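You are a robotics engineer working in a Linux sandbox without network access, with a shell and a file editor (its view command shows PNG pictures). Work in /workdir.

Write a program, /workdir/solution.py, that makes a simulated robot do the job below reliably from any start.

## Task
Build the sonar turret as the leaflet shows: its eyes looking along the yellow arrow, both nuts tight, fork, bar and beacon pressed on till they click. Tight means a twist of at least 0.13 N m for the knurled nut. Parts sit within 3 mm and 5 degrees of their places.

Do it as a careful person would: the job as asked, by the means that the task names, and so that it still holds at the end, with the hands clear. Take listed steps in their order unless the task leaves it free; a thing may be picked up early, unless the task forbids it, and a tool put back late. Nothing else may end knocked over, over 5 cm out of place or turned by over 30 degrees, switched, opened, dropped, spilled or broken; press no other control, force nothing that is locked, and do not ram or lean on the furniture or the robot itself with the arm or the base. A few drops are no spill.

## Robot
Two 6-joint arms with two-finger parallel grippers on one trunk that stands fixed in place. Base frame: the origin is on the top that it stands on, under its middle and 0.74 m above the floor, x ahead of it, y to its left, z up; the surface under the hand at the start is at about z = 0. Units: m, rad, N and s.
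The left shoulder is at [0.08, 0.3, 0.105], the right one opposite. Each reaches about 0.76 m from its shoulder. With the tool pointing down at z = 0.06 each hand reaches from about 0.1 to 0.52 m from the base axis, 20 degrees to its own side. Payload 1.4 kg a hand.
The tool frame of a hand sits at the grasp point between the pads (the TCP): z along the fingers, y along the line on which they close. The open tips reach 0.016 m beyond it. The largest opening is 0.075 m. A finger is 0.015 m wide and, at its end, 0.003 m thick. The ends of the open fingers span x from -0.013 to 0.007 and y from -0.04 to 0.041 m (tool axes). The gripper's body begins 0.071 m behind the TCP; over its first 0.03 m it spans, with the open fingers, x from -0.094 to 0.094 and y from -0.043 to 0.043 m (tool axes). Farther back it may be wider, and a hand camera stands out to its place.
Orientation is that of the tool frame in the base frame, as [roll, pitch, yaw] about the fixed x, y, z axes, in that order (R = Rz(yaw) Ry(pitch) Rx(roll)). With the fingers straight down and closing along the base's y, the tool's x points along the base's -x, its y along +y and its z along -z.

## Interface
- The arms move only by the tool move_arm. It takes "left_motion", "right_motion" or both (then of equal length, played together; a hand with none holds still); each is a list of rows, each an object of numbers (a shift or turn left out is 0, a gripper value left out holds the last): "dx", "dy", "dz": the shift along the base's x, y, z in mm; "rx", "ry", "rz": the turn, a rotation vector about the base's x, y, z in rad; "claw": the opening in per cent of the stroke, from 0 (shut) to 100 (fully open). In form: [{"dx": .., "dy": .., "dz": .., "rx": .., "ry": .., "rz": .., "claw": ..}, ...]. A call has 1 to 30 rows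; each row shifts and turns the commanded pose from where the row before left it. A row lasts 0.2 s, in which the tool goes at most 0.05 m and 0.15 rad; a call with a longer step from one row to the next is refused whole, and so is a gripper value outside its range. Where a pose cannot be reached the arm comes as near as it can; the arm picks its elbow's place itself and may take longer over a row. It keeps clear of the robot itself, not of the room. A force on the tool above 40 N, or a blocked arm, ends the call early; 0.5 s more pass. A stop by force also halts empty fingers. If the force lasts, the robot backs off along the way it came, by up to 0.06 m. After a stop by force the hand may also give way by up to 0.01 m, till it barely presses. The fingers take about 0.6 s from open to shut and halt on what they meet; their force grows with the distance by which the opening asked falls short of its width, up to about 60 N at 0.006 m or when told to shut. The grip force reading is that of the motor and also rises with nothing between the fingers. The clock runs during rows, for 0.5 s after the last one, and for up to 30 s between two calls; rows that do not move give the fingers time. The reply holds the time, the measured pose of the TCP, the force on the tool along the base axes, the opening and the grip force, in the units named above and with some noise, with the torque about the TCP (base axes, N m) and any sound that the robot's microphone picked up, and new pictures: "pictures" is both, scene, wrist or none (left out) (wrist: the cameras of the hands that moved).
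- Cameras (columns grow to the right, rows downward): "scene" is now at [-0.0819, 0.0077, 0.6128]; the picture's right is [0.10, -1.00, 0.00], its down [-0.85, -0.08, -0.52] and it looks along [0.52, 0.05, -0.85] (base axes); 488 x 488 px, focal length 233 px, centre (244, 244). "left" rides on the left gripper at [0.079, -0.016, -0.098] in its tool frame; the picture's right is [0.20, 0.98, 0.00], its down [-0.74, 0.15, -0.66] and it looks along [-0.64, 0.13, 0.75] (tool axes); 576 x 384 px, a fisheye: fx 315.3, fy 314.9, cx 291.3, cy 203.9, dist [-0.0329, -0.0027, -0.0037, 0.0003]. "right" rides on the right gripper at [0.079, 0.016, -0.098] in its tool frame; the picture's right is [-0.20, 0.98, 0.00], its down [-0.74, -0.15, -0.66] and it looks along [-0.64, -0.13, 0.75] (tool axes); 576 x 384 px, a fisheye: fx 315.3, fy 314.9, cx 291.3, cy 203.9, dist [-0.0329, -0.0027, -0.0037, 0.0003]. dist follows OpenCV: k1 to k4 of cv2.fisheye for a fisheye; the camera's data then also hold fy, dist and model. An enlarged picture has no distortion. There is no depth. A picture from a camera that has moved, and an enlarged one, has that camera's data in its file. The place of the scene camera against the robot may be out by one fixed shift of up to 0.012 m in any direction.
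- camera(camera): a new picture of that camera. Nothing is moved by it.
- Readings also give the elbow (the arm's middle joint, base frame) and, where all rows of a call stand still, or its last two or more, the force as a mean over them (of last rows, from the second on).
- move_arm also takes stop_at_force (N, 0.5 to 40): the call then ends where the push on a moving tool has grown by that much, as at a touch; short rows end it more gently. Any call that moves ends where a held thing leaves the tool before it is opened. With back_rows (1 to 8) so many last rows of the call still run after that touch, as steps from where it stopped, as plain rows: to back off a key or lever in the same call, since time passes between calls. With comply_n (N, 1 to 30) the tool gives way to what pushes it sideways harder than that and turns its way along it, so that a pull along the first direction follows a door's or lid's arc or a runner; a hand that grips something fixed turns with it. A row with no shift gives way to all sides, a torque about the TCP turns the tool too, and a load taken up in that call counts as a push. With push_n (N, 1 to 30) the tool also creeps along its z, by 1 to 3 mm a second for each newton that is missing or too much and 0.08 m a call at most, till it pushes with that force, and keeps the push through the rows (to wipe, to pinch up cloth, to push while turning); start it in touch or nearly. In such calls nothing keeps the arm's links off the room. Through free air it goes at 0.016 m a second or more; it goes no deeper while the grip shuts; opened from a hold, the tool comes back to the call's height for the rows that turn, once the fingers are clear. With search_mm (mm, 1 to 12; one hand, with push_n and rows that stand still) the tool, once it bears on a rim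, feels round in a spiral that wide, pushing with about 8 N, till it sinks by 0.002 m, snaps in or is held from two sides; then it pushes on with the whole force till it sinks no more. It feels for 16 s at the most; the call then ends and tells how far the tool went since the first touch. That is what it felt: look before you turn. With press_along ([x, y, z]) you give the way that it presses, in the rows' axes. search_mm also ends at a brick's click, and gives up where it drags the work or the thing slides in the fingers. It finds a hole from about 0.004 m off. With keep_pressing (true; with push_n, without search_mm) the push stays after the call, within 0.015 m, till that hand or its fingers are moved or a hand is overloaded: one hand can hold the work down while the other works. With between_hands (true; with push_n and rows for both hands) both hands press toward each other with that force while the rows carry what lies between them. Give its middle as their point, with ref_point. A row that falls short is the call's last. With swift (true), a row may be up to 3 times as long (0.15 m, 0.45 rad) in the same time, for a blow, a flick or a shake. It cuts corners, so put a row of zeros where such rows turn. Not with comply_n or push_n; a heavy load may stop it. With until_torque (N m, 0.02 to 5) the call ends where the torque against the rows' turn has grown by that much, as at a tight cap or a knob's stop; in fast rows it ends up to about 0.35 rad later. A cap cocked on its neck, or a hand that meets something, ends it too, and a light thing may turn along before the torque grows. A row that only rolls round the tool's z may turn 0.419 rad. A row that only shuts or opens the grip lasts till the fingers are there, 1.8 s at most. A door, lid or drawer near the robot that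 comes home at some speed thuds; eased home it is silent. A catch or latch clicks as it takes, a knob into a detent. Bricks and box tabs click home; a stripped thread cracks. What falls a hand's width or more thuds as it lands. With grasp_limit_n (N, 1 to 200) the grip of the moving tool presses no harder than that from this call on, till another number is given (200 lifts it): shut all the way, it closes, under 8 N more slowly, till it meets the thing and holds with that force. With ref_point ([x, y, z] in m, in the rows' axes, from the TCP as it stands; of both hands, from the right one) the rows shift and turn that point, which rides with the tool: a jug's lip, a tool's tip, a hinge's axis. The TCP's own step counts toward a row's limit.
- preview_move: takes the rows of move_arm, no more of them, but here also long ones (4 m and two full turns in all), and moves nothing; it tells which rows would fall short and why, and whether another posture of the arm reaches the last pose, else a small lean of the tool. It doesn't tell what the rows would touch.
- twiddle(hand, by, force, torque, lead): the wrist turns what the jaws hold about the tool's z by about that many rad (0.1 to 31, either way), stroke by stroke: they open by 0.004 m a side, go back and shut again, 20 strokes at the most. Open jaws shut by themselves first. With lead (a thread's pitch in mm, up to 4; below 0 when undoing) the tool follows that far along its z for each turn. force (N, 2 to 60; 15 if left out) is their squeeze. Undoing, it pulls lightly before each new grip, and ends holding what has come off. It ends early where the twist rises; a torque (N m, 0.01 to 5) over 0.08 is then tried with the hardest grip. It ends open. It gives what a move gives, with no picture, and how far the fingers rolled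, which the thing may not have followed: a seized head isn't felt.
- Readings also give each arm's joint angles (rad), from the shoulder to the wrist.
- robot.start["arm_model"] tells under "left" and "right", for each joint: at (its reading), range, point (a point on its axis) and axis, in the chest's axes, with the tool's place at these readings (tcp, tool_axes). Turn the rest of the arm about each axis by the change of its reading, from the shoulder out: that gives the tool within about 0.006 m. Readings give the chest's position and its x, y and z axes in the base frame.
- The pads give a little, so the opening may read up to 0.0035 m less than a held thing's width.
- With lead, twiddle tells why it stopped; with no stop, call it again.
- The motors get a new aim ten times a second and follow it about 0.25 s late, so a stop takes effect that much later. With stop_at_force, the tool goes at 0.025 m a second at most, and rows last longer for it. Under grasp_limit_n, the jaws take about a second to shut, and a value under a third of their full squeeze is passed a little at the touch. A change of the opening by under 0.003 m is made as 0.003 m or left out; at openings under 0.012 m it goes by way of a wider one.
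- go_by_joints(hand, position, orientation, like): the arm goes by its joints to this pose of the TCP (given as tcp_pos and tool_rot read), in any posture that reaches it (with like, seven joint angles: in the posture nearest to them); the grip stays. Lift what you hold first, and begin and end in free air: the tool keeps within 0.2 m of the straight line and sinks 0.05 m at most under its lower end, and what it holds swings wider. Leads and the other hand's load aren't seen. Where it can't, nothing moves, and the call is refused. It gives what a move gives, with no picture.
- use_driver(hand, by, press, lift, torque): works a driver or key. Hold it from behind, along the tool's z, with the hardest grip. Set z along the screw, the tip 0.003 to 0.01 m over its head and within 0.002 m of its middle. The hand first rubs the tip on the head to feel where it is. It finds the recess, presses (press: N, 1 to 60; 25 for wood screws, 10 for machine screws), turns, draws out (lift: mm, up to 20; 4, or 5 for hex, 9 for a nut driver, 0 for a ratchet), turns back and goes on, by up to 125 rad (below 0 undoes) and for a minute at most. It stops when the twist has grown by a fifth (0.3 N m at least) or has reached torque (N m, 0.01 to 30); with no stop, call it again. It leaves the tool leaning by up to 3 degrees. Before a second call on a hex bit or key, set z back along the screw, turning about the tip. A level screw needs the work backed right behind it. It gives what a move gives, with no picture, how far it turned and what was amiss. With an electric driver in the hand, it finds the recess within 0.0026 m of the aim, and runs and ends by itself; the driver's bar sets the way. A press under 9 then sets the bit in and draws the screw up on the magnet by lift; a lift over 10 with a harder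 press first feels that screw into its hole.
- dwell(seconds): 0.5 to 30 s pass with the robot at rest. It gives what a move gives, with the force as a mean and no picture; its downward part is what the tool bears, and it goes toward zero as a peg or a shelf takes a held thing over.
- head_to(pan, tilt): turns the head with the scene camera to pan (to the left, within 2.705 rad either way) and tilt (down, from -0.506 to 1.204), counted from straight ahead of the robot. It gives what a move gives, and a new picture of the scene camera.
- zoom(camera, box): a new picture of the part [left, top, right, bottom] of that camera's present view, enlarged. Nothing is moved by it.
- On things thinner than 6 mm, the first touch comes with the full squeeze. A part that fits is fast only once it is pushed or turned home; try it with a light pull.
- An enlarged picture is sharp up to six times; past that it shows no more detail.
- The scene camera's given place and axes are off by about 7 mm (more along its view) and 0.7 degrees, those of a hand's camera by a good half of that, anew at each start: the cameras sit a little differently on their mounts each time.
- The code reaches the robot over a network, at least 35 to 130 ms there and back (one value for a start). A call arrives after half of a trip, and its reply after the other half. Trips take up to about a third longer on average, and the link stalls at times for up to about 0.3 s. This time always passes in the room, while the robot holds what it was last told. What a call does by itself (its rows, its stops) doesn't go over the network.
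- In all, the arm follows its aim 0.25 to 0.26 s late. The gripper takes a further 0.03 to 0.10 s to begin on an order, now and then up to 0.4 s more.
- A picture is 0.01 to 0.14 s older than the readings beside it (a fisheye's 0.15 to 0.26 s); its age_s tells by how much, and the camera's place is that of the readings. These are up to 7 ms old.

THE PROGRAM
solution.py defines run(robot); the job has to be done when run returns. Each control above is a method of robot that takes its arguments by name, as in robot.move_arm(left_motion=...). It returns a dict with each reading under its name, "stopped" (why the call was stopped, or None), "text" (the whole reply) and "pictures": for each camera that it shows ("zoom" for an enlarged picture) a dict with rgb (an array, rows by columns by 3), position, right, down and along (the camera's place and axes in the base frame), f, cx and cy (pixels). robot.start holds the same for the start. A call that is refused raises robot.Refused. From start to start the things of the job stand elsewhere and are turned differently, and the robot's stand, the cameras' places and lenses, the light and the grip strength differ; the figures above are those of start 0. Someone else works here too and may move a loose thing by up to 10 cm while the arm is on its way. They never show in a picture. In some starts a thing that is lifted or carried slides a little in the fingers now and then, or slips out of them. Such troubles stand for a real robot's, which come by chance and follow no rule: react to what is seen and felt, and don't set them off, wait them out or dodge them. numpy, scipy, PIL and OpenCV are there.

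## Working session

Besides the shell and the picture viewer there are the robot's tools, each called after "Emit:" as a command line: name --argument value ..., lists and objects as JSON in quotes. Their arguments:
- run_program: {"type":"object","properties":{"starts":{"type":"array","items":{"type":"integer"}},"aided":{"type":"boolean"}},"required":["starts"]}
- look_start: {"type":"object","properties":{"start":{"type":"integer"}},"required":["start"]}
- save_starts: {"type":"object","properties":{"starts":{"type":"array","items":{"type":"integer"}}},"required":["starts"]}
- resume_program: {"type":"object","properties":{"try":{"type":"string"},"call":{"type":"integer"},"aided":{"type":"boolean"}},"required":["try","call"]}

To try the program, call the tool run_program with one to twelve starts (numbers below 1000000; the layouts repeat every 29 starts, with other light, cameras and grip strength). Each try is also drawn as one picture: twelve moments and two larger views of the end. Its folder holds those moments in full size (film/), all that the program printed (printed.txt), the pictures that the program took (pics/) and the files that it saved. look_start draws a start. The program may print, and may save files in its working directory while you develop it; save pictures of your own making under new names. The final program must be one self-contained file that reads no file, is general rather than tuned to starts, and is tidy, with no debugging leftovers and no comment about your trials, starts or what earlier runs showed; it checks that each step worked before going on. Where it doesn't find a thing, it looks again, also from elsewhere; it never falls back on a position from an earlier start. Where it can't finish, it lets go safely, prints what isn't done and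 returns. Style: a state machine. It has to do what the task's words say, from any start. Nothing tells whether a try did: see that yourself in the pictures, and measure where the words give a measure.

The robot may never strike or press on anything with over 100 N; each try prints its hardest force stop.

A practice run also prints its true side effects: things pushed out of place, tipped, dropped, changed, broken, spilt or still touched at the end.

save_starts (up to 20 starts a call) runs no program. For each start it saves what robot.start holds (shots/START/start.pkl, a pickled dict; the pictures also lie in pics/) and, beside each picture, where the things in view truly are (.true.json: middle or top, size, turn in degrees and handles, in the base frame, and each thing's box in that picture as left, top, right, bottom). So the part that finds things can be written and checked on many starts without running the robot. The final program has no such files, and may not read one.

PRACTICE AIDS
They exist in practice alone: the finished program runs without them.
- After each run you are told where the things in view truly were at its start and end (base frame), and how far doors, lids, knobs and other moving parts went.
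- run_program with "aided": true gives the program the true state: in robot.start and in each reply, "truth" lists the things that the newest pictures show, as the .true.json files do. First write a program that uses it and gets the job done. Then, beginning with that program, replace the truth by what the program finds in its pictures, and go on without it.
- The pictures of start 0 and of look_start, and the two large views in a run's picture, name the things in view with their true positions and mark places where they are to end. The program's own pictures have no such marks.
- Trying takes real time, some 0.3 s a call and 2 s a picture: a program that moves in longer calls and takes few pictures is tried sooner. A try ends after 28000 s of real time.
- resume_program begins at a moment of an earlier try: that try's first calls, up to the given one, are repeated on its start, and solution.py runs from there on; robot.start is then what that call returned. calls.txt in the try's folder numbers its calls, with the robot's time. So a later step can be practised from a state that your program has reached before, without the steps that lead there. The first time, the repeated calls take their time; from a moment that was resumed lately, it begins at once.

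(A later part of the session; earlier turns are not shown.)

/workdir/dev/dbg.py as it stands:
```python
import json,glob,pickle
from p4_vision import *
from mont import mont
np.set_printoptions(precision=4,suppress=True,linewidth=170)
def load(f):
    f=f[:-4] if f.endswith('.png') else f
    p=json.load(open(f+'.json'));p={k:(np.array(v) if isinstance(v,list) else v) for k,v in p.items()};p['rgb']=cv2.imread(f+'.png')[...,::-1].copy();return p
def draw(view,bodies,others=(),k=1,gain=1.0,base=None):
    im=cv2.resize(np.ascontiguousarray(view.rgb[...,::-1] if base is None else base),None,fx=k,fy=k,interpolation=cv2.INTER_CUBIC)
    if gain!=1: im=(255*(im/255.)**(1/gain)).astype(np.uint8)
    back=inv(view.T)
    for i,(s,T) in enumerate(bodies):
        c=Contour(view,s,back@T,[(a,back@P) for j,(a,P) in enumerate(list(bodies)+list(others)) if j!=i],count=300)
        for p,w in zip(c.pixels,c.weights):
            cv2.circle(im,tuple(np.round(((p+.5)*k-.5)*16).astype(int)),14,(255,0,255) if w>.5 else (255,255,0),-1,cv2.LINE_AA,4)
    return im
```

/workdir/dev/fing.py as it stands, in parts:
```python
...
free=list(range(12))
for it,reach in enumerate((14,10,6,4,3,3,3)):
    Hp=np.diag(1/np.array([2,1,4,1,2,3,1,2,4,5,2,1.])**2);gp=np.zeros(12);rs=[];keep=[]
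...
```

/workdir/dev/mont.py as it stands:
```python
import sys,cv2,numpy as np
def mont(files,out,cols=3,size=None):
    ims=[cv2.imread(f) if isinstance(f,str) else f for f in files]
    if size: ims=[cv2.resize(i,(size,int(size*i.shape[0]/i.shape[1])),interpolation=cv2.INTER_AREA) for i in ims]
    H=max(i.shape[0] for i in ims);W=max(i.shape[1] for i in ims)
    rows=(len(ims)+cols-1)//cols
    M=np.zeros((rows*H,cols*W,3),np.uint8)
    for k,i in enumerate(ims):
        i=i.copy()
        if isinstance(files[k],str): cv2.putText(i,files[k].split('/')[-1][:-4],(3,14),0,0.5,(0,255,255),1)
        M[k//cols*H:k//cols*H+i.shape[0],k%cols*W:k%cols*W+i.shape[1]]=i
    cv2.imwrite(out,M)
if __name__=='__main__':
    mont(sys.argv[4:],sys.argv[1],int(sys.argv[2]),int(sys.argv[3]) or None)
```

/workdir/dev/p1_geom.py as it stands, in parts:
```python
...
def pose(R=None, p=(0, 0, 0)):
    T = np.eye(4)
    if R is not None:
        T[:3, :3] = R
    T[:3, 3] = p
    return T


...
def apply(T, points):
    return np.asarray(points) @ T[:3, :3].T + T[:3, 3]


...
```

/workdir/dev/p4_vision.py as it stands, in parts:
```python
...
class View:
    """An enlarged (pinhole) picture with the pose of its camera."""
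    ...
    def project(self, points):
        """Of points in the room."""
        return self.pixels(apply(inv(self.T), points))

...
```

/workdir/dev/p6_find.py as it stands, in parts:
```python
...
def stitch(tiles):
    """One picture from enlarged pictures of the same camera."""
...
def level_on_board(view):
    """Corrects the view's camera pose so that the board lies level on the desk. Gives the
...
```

View /workdir/pics/m.png

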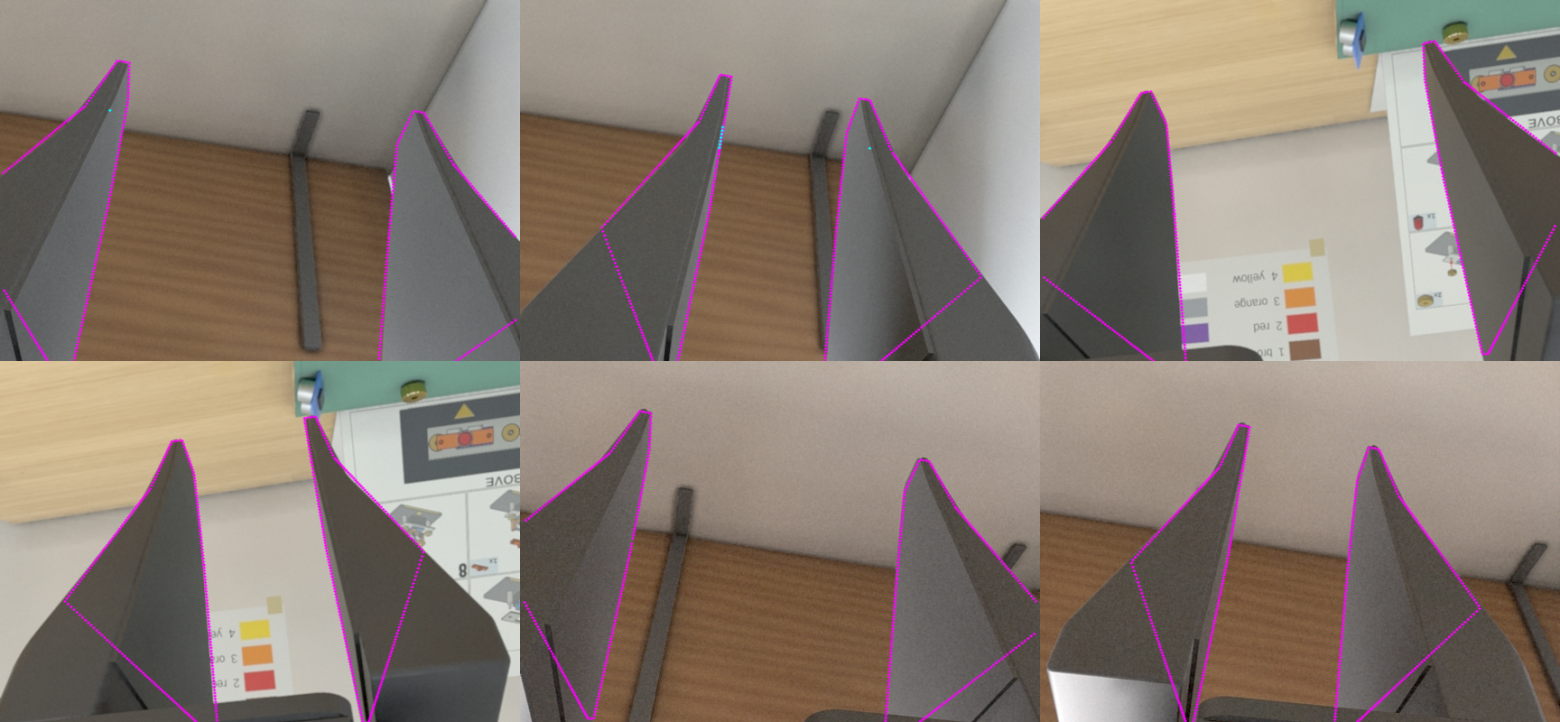

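```bash
cd /workdir/dev; sed -i 's/^P=np.array.*/P=np.array([-4.83,2.77,-3.46,6.73,5.56,-22.48,0.22,6.16,18.26,-56.62,2.84,-.15,.5])/; s/(14,10,6,4,3,3,3)/(12,8,5)+(3,)*16/' fing.py; export OMP_NUM_THREADS=1; python3 fing.py | tail -5
cat > t1.py <<'E'
from dbg import *
from p6_find import *
ims=[]
for r,mode in (('013_start44',0),('013_start31',0),('013_start44',1),('013_start31',1),('013_start54',1),('013_start48',1)):
    d=pickle.load(open(f'../runs/{r}/survey.pkl','rb'));v=View(stitch(d['tiles']))
    B=[t for t in d['start']['truth'] if 'board' in t['name']][0];TB=pose(rot(Z*B['yaw']*DEG),B['centre'][:2]+[0])
    T,sh=level_on_board(v);v.T=TB@inv(T)@v.T
    if mode==0:
        xs,ys,F,st=np.arange(.44,-.12,-.0007),np.arange(.2,-.1,-.0007),np.eye(4),.05;g=np.stack(np.meshgrid(xs,ys)[::-1],-1)
    else:
        v=View(d['scene'],v.T);xs,ys,F,st=np.arange(-.8,.8,.002),np.arange(.45,-.5,-.002),TB,.1;g=np.stack(np.meshgrid(xs,ys),-1)
    im=cv2.remap(v.rgb,v.project(apply(F,np.dstack([g,0*g[...,0]]))).astype(np.float32),None,1)[...,::-1].copy()
    for k in np.arange(-.8,.8,st):
        i,j=int((k-xs[0])/(xs[1]-xs[0])),int((k-ys[0])/(ys[1]-ys[0]));c=(0,0,255) if abs(k)<1e-6 else (255,255,0)
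        cv2.line(im,(i,0),(i,999),c);cv2.line(im,(0,j),(999,j),c)
    ims.append(im)
mont(ims,'../pics/m.png',2)
E
python3 t1.py
```

```text
17 0.29 1.19 {'xb': -4.73, 't0': 2.77, 'z1': -4.21, 'x1': 5.9, 't1': 6.75, 'xb1': -22.76, 'g1': 0.28, 'x2': 6.56, 't2': 17.29, 'xb2': -53.84, 'g2': 2.81, 'g0': -0.18, 'r': 0.5}
18 0.29 1.21 {'xb': -4.73, 't0': 2.77, 'z1': -4.24, 'x1': 5.89, 't1': 6.78, 'xb1': -22.79, 'g1': 0.28, 'x2': 6.59, 't2': 17.26, 'xb2': -53.78, 'g2': 2.8, 'g0': -0.18, 'r': 0.5}
left [-0.3486 -0.4169 -0.0261  0.1302  0.0192 -0.0806] [2.284  2.0731 3.0941 0.1879 0.1866 0.1524]
right [-0.1135 -0.9538 -1.2246 -0.0328 -0.0535 -0.0151] [2.3435 2.8757 2.4226 0.1608 0.1186 0.1852]
[0.0843 0.0532 0.1681 0.1076 0.2028 0.1059]
```

View /workdir/pics/m.png

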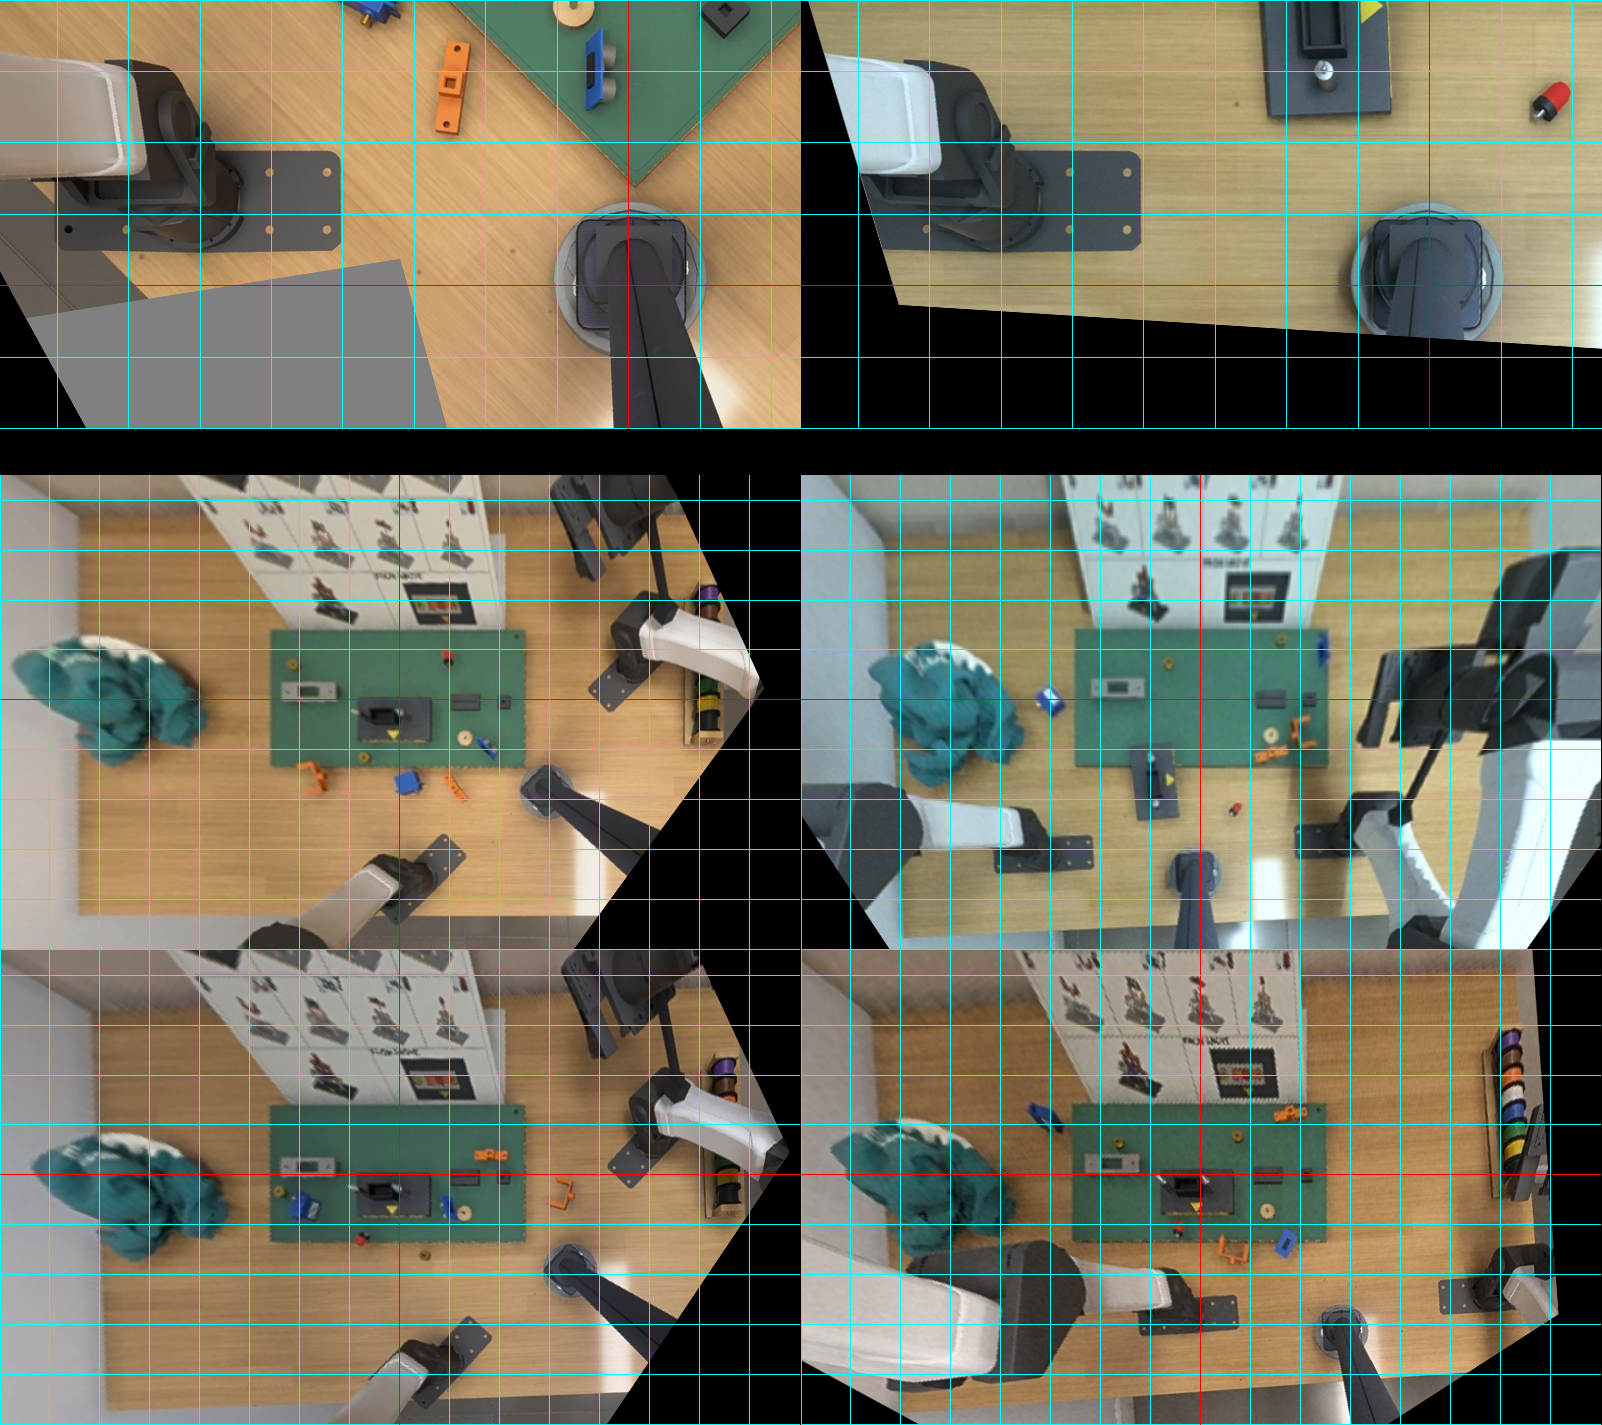

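```bash
cd /workdir; ls dev; wc -l dev/p*.py; cat dev/p1_geom.py dev/p2_shape.py dev/p3_parts.py
```

```text
foot {'h': 10.19, 'b': 1.62, 'px': -10.08, 'ax': -0.01, 'aw': 11.23, 'ay0': 23.96, 'ay1': 39.03, 'sx': 60.24, 'sy': 0.18, 's0': 1.31, 's1': 8.85, 'ox': 23.67, 'oy': 13.6, 'ix': 20.83, 'iy': 10.72, 'ph': 32.12, 'pd': 40.16, 'pr': 5.99, 'pz': 41.0, 'sr': 2.5, 'c': 1.0, 'top': 56.24, 'cw': 0.98} [0.77, 0.85, 0.79, 0.79]
servo {'h': 36.67, 'b': 1.38, 'lx': 15.01, 'l0': 6.76, 'l1': 18.76, 'hx': 23.98, 'hy': 4.99, 'hr': 2.04, 'fx': 27.0, 'fy': 9.45, 'f0': 26.32, 'f1': 28.71, 'sx': 9.98, 'br': 6.9, 'bh': 38.98, 'sr': 2.96, 'c': 0.88, 'top': 46.14} [0.9, 0.84, 0.89, 0.87]
plate {'oy': 17.81, 'ix': 20.89, 'iy': 10.74, 'h': 4.1, 'hx': 40.14, 'hr': 3.17} [0.95, 0.65, 0.41, 0.66]
nut {'h': 7.88, 'r2': 9.47, 'hr': 2.84} [0.67, 0.64, 0.66, 0.63]
bar {'y': 8.06, 'h': 8.0, 'b': 0.64, 'hx': 26.31, 'hr': 2.34, 'bx': 7.52, 'by': 7.49, 'top': 16.12, 's': 4.24, 's2': 3.27} [0.91, 0.88, 0.61]
beacon {'pr': 3.03, 'c': 0.69, 'z0': 5.59, 'z1': 11.62, 'r0': 8.49, 'r1': 8.25, 'z2': 23.85, 'r2': 6.53, 'z3': 28.26, 'r3': 2.85, 'z4': 30.42, 'top': 30.85} [0.9, 0.91, 0.9]
fork {'hr': 7.01, 'hc': 0.36, 'z0': 9.68, 'z1': 13.79, 'br': 3.18, 'by': 7.84, 'b': 0.93, 'x0': 20.47, 'x1': 23.67, 'x2': 28.94, 'uy': 5.89, 'z2': 41.8, 'px': 26.17, 'pr': 1.96, 'c': 0.91, 'top': 47.34, 'sl': 1.03} [0.86, 0.37, 0.55, 0.77, 0.82, 0.76]
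sensor {'t': 0.73, 'h': 27.09, 'kx': 10.96, 'ky': 2.56, 'k0': 8.36, 'k1': 17.14, 'qx': 4.99, 'qy': 2.68, 'q0': 21.29, 'q1': 24.33, 'cx': 11.42, 'cz': 13.02, 'cr': 7.96, 'cl': 12.67, 'mr': 6.59} [0.87, 0.91, 0.62, 0.67, 0.91, 0.9, 0.87, 0.7, 0.79]
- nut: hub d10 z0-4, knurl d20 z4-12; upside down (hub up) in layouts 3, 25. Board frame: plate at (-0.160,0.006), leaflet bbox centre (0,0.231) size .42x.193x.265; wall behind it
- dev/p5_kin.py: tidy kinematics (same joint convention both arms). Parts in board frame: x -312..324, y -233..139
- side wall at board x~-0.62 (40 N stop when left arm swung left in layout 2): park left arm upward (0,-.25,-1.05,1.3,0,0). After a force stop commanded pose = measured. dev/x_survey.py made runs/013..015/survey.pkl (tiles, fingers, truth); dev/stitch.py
__pycache__
cal1.py
cal2.py
cal_011_start0.pkl
cal_011_start10.pkl
cal_011_start44.pkl
dbg.py
fing.py
fit_bar.pkl
fit_beacon.pkl
fit_foot.pkl
fit_fork.pkl
fit_nut.pkl
fit_plate.pkl
fit_sensor.pkl
fit_servo.pkl
k0.py
lib0.py
m1.txt
m2.txt
meas.py
mont.py
ortho.py
p1_geom.py
p2_shape.py
p3_parts.py
p4_vision.py
p5_kin.py
p6_find.py
scenecams.pkl
stitch.py
t1.py
tdet.py
x_survey.py
   81 dev/p1_geom.py
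  123 dev/p2_shape.py
   91 dev/p3_parts.py
  210 dev/p4_vision.py
   56 dev/p5_kin.py
  212 dev/p6_find.py
  773 total
import copy
import functools
import itertools
import math

import cv2
import numpy as np
from scipy.spatial import ConvexHull
from scipy.spatial.transform import Rotation

MM = 0.001
DEG = np.pi / 180
X, Y, Z = np.eye(3)


# ---------------------------------------------------------------- rigid motions

def rot(vector):
    return cv2.Rodrigues(np.asarray(vector, float))[0]


def rotvec(R):
    return Rotation.from_matrix(R[:3, :3]).as_rotvec()


def pose(R=None, p=(0, 0, 0)):
    T = np.eye(4)
    if R is not None:
        T[:3, :3] = R
    T[:3, 3] = p
    return T


def shift(p):
    return pose(None, p)


def turn(vector, about=(0, 0, 0)):
    R = rot(vector)
    return pose(R, about - R @ np.asarray(about, float))


def inv(T):
    return pose(T[:3, :3].T, -T[:3, :3].T @ T[:3, 3])


def apply(T, points):
    return np.asarray(points) @ T[:3, :3].T + T[:3, 3]


def norm(v):
    return np.linalg.norm(v, axis=-1)


def unit(v):
    return np.asarray(v, float) / np.maximum(norm(v), 1e-12)[..., None]


def angle_between(a, b):
    return np.arccos(np.clip(unit(a) @ unit(b), -1, 1))


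def swing(a, b):
    """The shortest turn that takes direction a to direction b, as a rotation vector."""
    axis = np.cross(a, b)
    if norm(axis) < 1e-9:
        axis = np.cross(a, X if abs(a[0]) < 0.9 else Y)
    return unit(axis) * angle_between(a, b)


def difference(A, B):
    """Shift and rotation vector that take pose B to pose A."""
    return np.r_[A[:3, 3] - B[:3, 3], rotvec(A[:3, :3] @ B[:3, :3].T)]


def nudge(T, step):
    return pose(rot(step[3:]) @ T[:3, :3], T[:3, 3] + step[:3])


def grid(*axes):
    return np.array(list(itertools.product(*axes)), float)
from p1_geom import *


# ---------------------------------------------------------------- shapes made of convex solids

class Solid:
    """A convex piece of one colour; edges are its creases as (from, to, normal, normal)."""

    def __init__(self, vertices, colour, edges=()):
        self.vertices = np.asarray(vertices, float) * MM
        planes = ConvexHull(self.vertices).equations
        self.planes = planes[np.unique(np.round(planes, 5), axis=0, return_index=True)[1]]
        self.colour = colour
        self.edges = np.array(edges, float).reshape(-1, 4, 3) * [[MM], [MM], [1], [1]]
        self.centre = (self.vertices.min(0) + self.vertices.max(0)) / 2
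        self.radius = norm(self.vertices - self.centre).max()


def box(xs, ys, zs, colour, bevel=0.0, marks=()):
    low, high = np.sort(np.array([xs, ys, zs], float)).T
    middle, half = (low + high) / 2, (high - low) / 2
    signs = grid((-1, 1), (-1, 1), (-1, 1))
    rounding = unit(grid((0, 1), (0, 1), (0, 1))[1:]) if bevel else np.zeros((1, 3))
    vertices = [middle + s * (half - bevel + bevel * d) for s in signs for d in rounding]
    edges = []
    for a in range(3):
        for s in signs[signs[:, a] < 0]:
            inset = half - 0.29 * bevel
            inset[a] = half[a] - bevel
            normals = np.delete(np.diag(s), a, 0)
            edges.append((middle + s * inset, middle + (s + 2 * np.eye(3)[a]) * inset, *normals))
    return Solid(vertices, colour, edges + list(marks))


def circle(axis, sides):
    a = np.arange(sides) * 2 * np.pi / sides
    return np.c_[np.cos(a), np.sin(a), 0 * a] @ rot(swing(Z, axis)).T


def lathe(origin, profile, colour, axis=Z, sides=24, marks=()):
    """A round solid from (radius, height) pairs; its sharper rims are creases."""
    ring = circle(axis, sides)
    rims = [origin + r * ring + h * np.asarray(axis) for r, h in profile]
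    outline = np.array([(0, profile[0][1])] + list(profile) + [(0, profile[-1][1])], float)
    slopes = unit(np.diff(outline, axis=0))
    edges = []
    for rim, before, after in zip(rims, slopes, slopes[1:]):
        if before @ after < 0.75:
            for a, b, out in zip(rim, np.roll(rim, -1, 0), unit(ring + np.roll(ring, -1, 0))):
                edges.append((a, b, *(s[1] * out - s[0] * np.asarray(axis) for s in (before, after))))
    return Solid(np.vstack(rims), colour, edges + list(marks))


def outline_mark(points, normal):
    points = np.asarray(points, float)
    return [(a, b, normal, normal) for a, b in zip(points, np.roll(points, -1, 0))]


def round_mark(centre, radius, normal):
    return outline_mark(centre + radius * circle(normal, 20), normal)


def square_mark(xs, ys, z, normal=Z):
    return outline_mark([(xs[0], ys[0], z), (xs[1], ys[0], z), (xs[1], ys[1], z), (xs[0], ys[1], z)], normal)


def frame(outer, inner, zs, colour, x=0.0, marks=()):
    """Four walls round a rectangular opening, from the half sizes outside and inside."""
    (ox, oy), (ix, iy) = outer, inner
    ends = [box((x + s * ix, x + s * ox), (-oy, oy), zs, colour) for s in (-1, 1)]
    return ends + [box((x - ix, x + ix), (-oy, -iy), zs, colour, marks=marks),
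                   box((x - ix, x + ix), (iy, oy), zs, colour)]


def skin(solid, spacing):
    """Points all over a solid's surface, about the spacing apart."""
    points = [solid.vertices]
    for corners in solid.vertices[ConvexHull(solid.vertices).simplices]:
        n = int(2 * norm(corners - np.roll(corners, 1, 0)).max() / spacing) + 1
        a, b = np.tril_indices(n + 1)
        points.append(np.c_[n - a, a - b, b] @ corners / n)
    points = np.vstack(points)
    outermost = np.argsort(-norm(points - solid.centre))
    return points[outermost[np.unique(np.floor(points[outermost] / spacing), axis=0, return_index=True)[1]]]


class Shape:
    def __init__(self, solids):
        self.solids = solids
        self.vertices = np.vstack([s.vertices for s in solids])
        self.low, self.high = self.vertices.min(0), self.vertices.max(0)
        self.centre = (self.low + self.high) / 2
        self.radius = norm(self.vertices - self.centre).max()

    def skin(self):
        return np.vstack([skin(solid, 3 * MM) for solid in self.solids])


def cast(bodies, rays):
    """Distance, solid's number and surface normal where unit rays from the origin first meet
    the bodies, which are (shape, pose) pairs."""
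    depth = np.full(len(rays), np.inf)
    which = np.full(len(rays), -1)
    normals = np.zeros((len(rays), 3))
    number = -1
    for shape, T in bodies:
        eye, local = inv(T)[:3, 3], rays @ T[:3, :3]
        for solid in shape.solids:
            number += 1
            towards = solid.centre - eye
            near = np.flatnonzero(towards @ towards - np.maximum(local @ towards, 0) ** 2 < solid.radius ** 2)
            if not len(near):
                continue
            rate = local[near] @ solid.planes[:, :3].T
            rate[rate == 0] = 1e-12
            t = -(solid.planes[:, :3] @ eye + solid.planes[:, 3]) / rate
            entries = np.where(rate < 0, t, -np.inf)
            face, entry = entries.argmax(1), entries.max(1)
            hit = (entry < np.where(rate > 0, t, np.inf).min(1)) & (entry > 0) & (entry < depth[near])
            depth[near[hit]], which[near[hit]] = entry[hit], number
            normals[near[hit]] = solid.planes[face[hit], :3] @ T[:3, :3].T
    return depth, which, normals
from p2_shape import *


# ---------------------------------------------------------------- the parts, in mm, each upright on z = 0

ORIGIN = np.zeros(3)
SIDES = (-1, 1)
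POCKET_X, STUD_SPAN, PIN_SPAN = -10, 40.1, 26.2


def at(x=0.0, y=0.0, z=0.0):
    return np.array([x, y, z], float)


def make_foot():
    arrow = outline_mark([(-11.2, -24, 10.15), (11.2, -24, 10.15), (0, -39, 10.15)], Z)
    rim = square_mark((POCKET_X - 21.7, POCKET_X + 21.7), (-11.7, 11.7), 32)
    solids = [box((-70, 70), (-42, 42), (0, 10.1), 'grey', 1.6, arrow),
              box((-60, 60), (-42.2, -41), (1.3, 8.8), 'yellow')]
    solids += frame((23.6, 13.6), (20.7, 10.7), (10.1, 32), 'black', POCKET_X, rim)
    for s in SIDES:
        base = at(POCKET_X + s * STUD_SPAN)
        solids += [lathe(base, [(6, 10.1), (6, 41)], 'steel'),
                   lathe(base, [(2.5, 41), (2.5, 55.2), (1.5, 56.2)], 'steel', sides=12)]
    return Shape(solids)


def make_servo():
    label = outline_mark([(-15, -10.05, 6.7), (15, -10.05, 6.7), (15, -10.05, 18.7), (-15, -10.05, 18.7)], -Y)
    holes = [m for x, y in grid((-24, 24), (-5, 5)) for m in round_mark(at(x, y, 28.75), 2, Z)]
    return Shape([box((-20, 20), (-10, 10), (0, 36.6), 'blue', 1.3, label),
                  box((-27, 27), (-9.5, 9.5), (26.3, 28.7), 'blue', 0.4, holes),
                  lathe(at(10), [(6.9, 36.6), (6.9, 38.9)], 'blue'),
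                  lathe(at(10), [(3, 38.9), (3, 45.2), (2.1, 46.1)], 'brass', sides=16)])


def make_plate():
    holes = [m for s in SIDES for z, normal in ((4, Z), (0, -Z))
             for m in round_mark(at(s * STUD_SPAN, 0, z), 3.15, normal)]
    return Shape(frame((51, 17.8), (20.85, 10.75), (0, 4), 'steel', marks=holes))


def make_nut():
    return Shape([lathe(ORIGIN, [(9.75, 4), (9.75, 11.6), (9.4, 12)], 'brass',
                        marks=round_mark(at(z=12), 2.8, Z)),
                  lathe(ORIGIN, [(4.7, 0), (5, 0.3), (5, 4)], 'brass', sides=16,
                        marks=round_mark(ORIGIN, 2.8, -Z))])


def make_fork():
    solids = [lathe(ORIGIN, [(6.6, 0), (7, 0.4), (7, 9.8)], 'orange', marks=round_mark(ORIGIN, 3.2, -Z)),
              box((-29, 29), (-7.9, 7.9), (9.8, 13.8), 'orange', 0.9)]
    for s in SIDES:
        solids += [box((s * 23.6, s * 28.9), (-5.9, 5.9), (13.8, 41.8), 'orange', 0.4),
                   lathe(at(s * PIN_SPAN), [(2, 41.8), (2, 46.5), (1.1, 47.4)], 'orange', sides=12)]
        solids += [box((s * 20.5, s * 23.6), (t * 1.2, t * 5.9), (13.8, 41.8), 'orange') for t in SIDES]
    return Shape(solids)


def make_sensor():
    eyes = [lathe(at(s * 11.45, 0, 13), [(8, 0.8), (8, 12.7)], 'steel', -Y,
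                  marks=round_mark(at(s * 11.45, -12.7, 13), 6.6, -Y)) for s in SIDES]
    return Shape([box((-23, 23), (-0.8, 0.8), (0, 27), 'blue'),
                  box((-11, 11), (0.8, 3.3), (8.4, 17.2), 'black'),
                  box((-5, 5), (-3.5, -0.8), (21.3, 24.3), 'steel', 1.0)] + eyes)


def make_bar():
    holes = [m for s in SIDES for z, normal in ((8, Z), (0, -Z))
             for m in round_mark(at(s * PIN_SPAN, 0, z), 2.3, normal)]
    socket = square_mark((-4.25, 4.25), (-4.25, 4.25), 16) + square_mark((-3.25, 3.25), (-3.25, 3.25), 15.2)
    return Shape([box((-31, 31), (-8, 8), (0, 8), 'orange', 0.6, holes),
                  box((-7.5, 7.5), (-7.5, 7.5), (8, 16), 'orange', marks=socket)])


def make_beacon():
    return Shape([lathe(ORIGIN, [(2.3, 0), (3, 0.7), (3, 5.6)], 'steel', sides=16),
                  lathe(ORIGIN, [(9, 5.6), (9, 11.6)], 'black'),
                  lathe(ORIGIN, [(8.5, 11.6), (8.25, 23.85), (6.5, 28.3), (2.85, 30.4), (0.1, 30.85)], 'red')])


SHAPES = {'foot': make_foot(), 'servo': make_servo(), 'plate': make_plate(), 'nut': make_nut(),
          'fork': make_fork(), 'sensor': make_sensor(), 'bar': make_bar(), 'beacon': make_beacon()}


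# The parts board, with the leaflet toward its +y, and what is fixed on it.
BOARD_TOP = 11 * MM
BOARD = Shape([box((-250, 250), (-135, 135), (10, 11), 'green'), box((-250, 250), (-135, 135), (0, 10), 'wood')])
HOLDERS = Shape([box((107, 163), (-24, 4), (11, 21), 'black'), box((198, 222), (-22, 2), (11, 21), 'black'),
                 lathe(at(135, -80), [(14, 11), (14, 17)], 'wood'), lathe(at(135, -80), [(3, 17), (3, 25)], 'steel')])
RISERS = Shape([box((x - 5, x + 5), (-10, 20), (11, 23), 'wood') for x in (-188, -132)])
```

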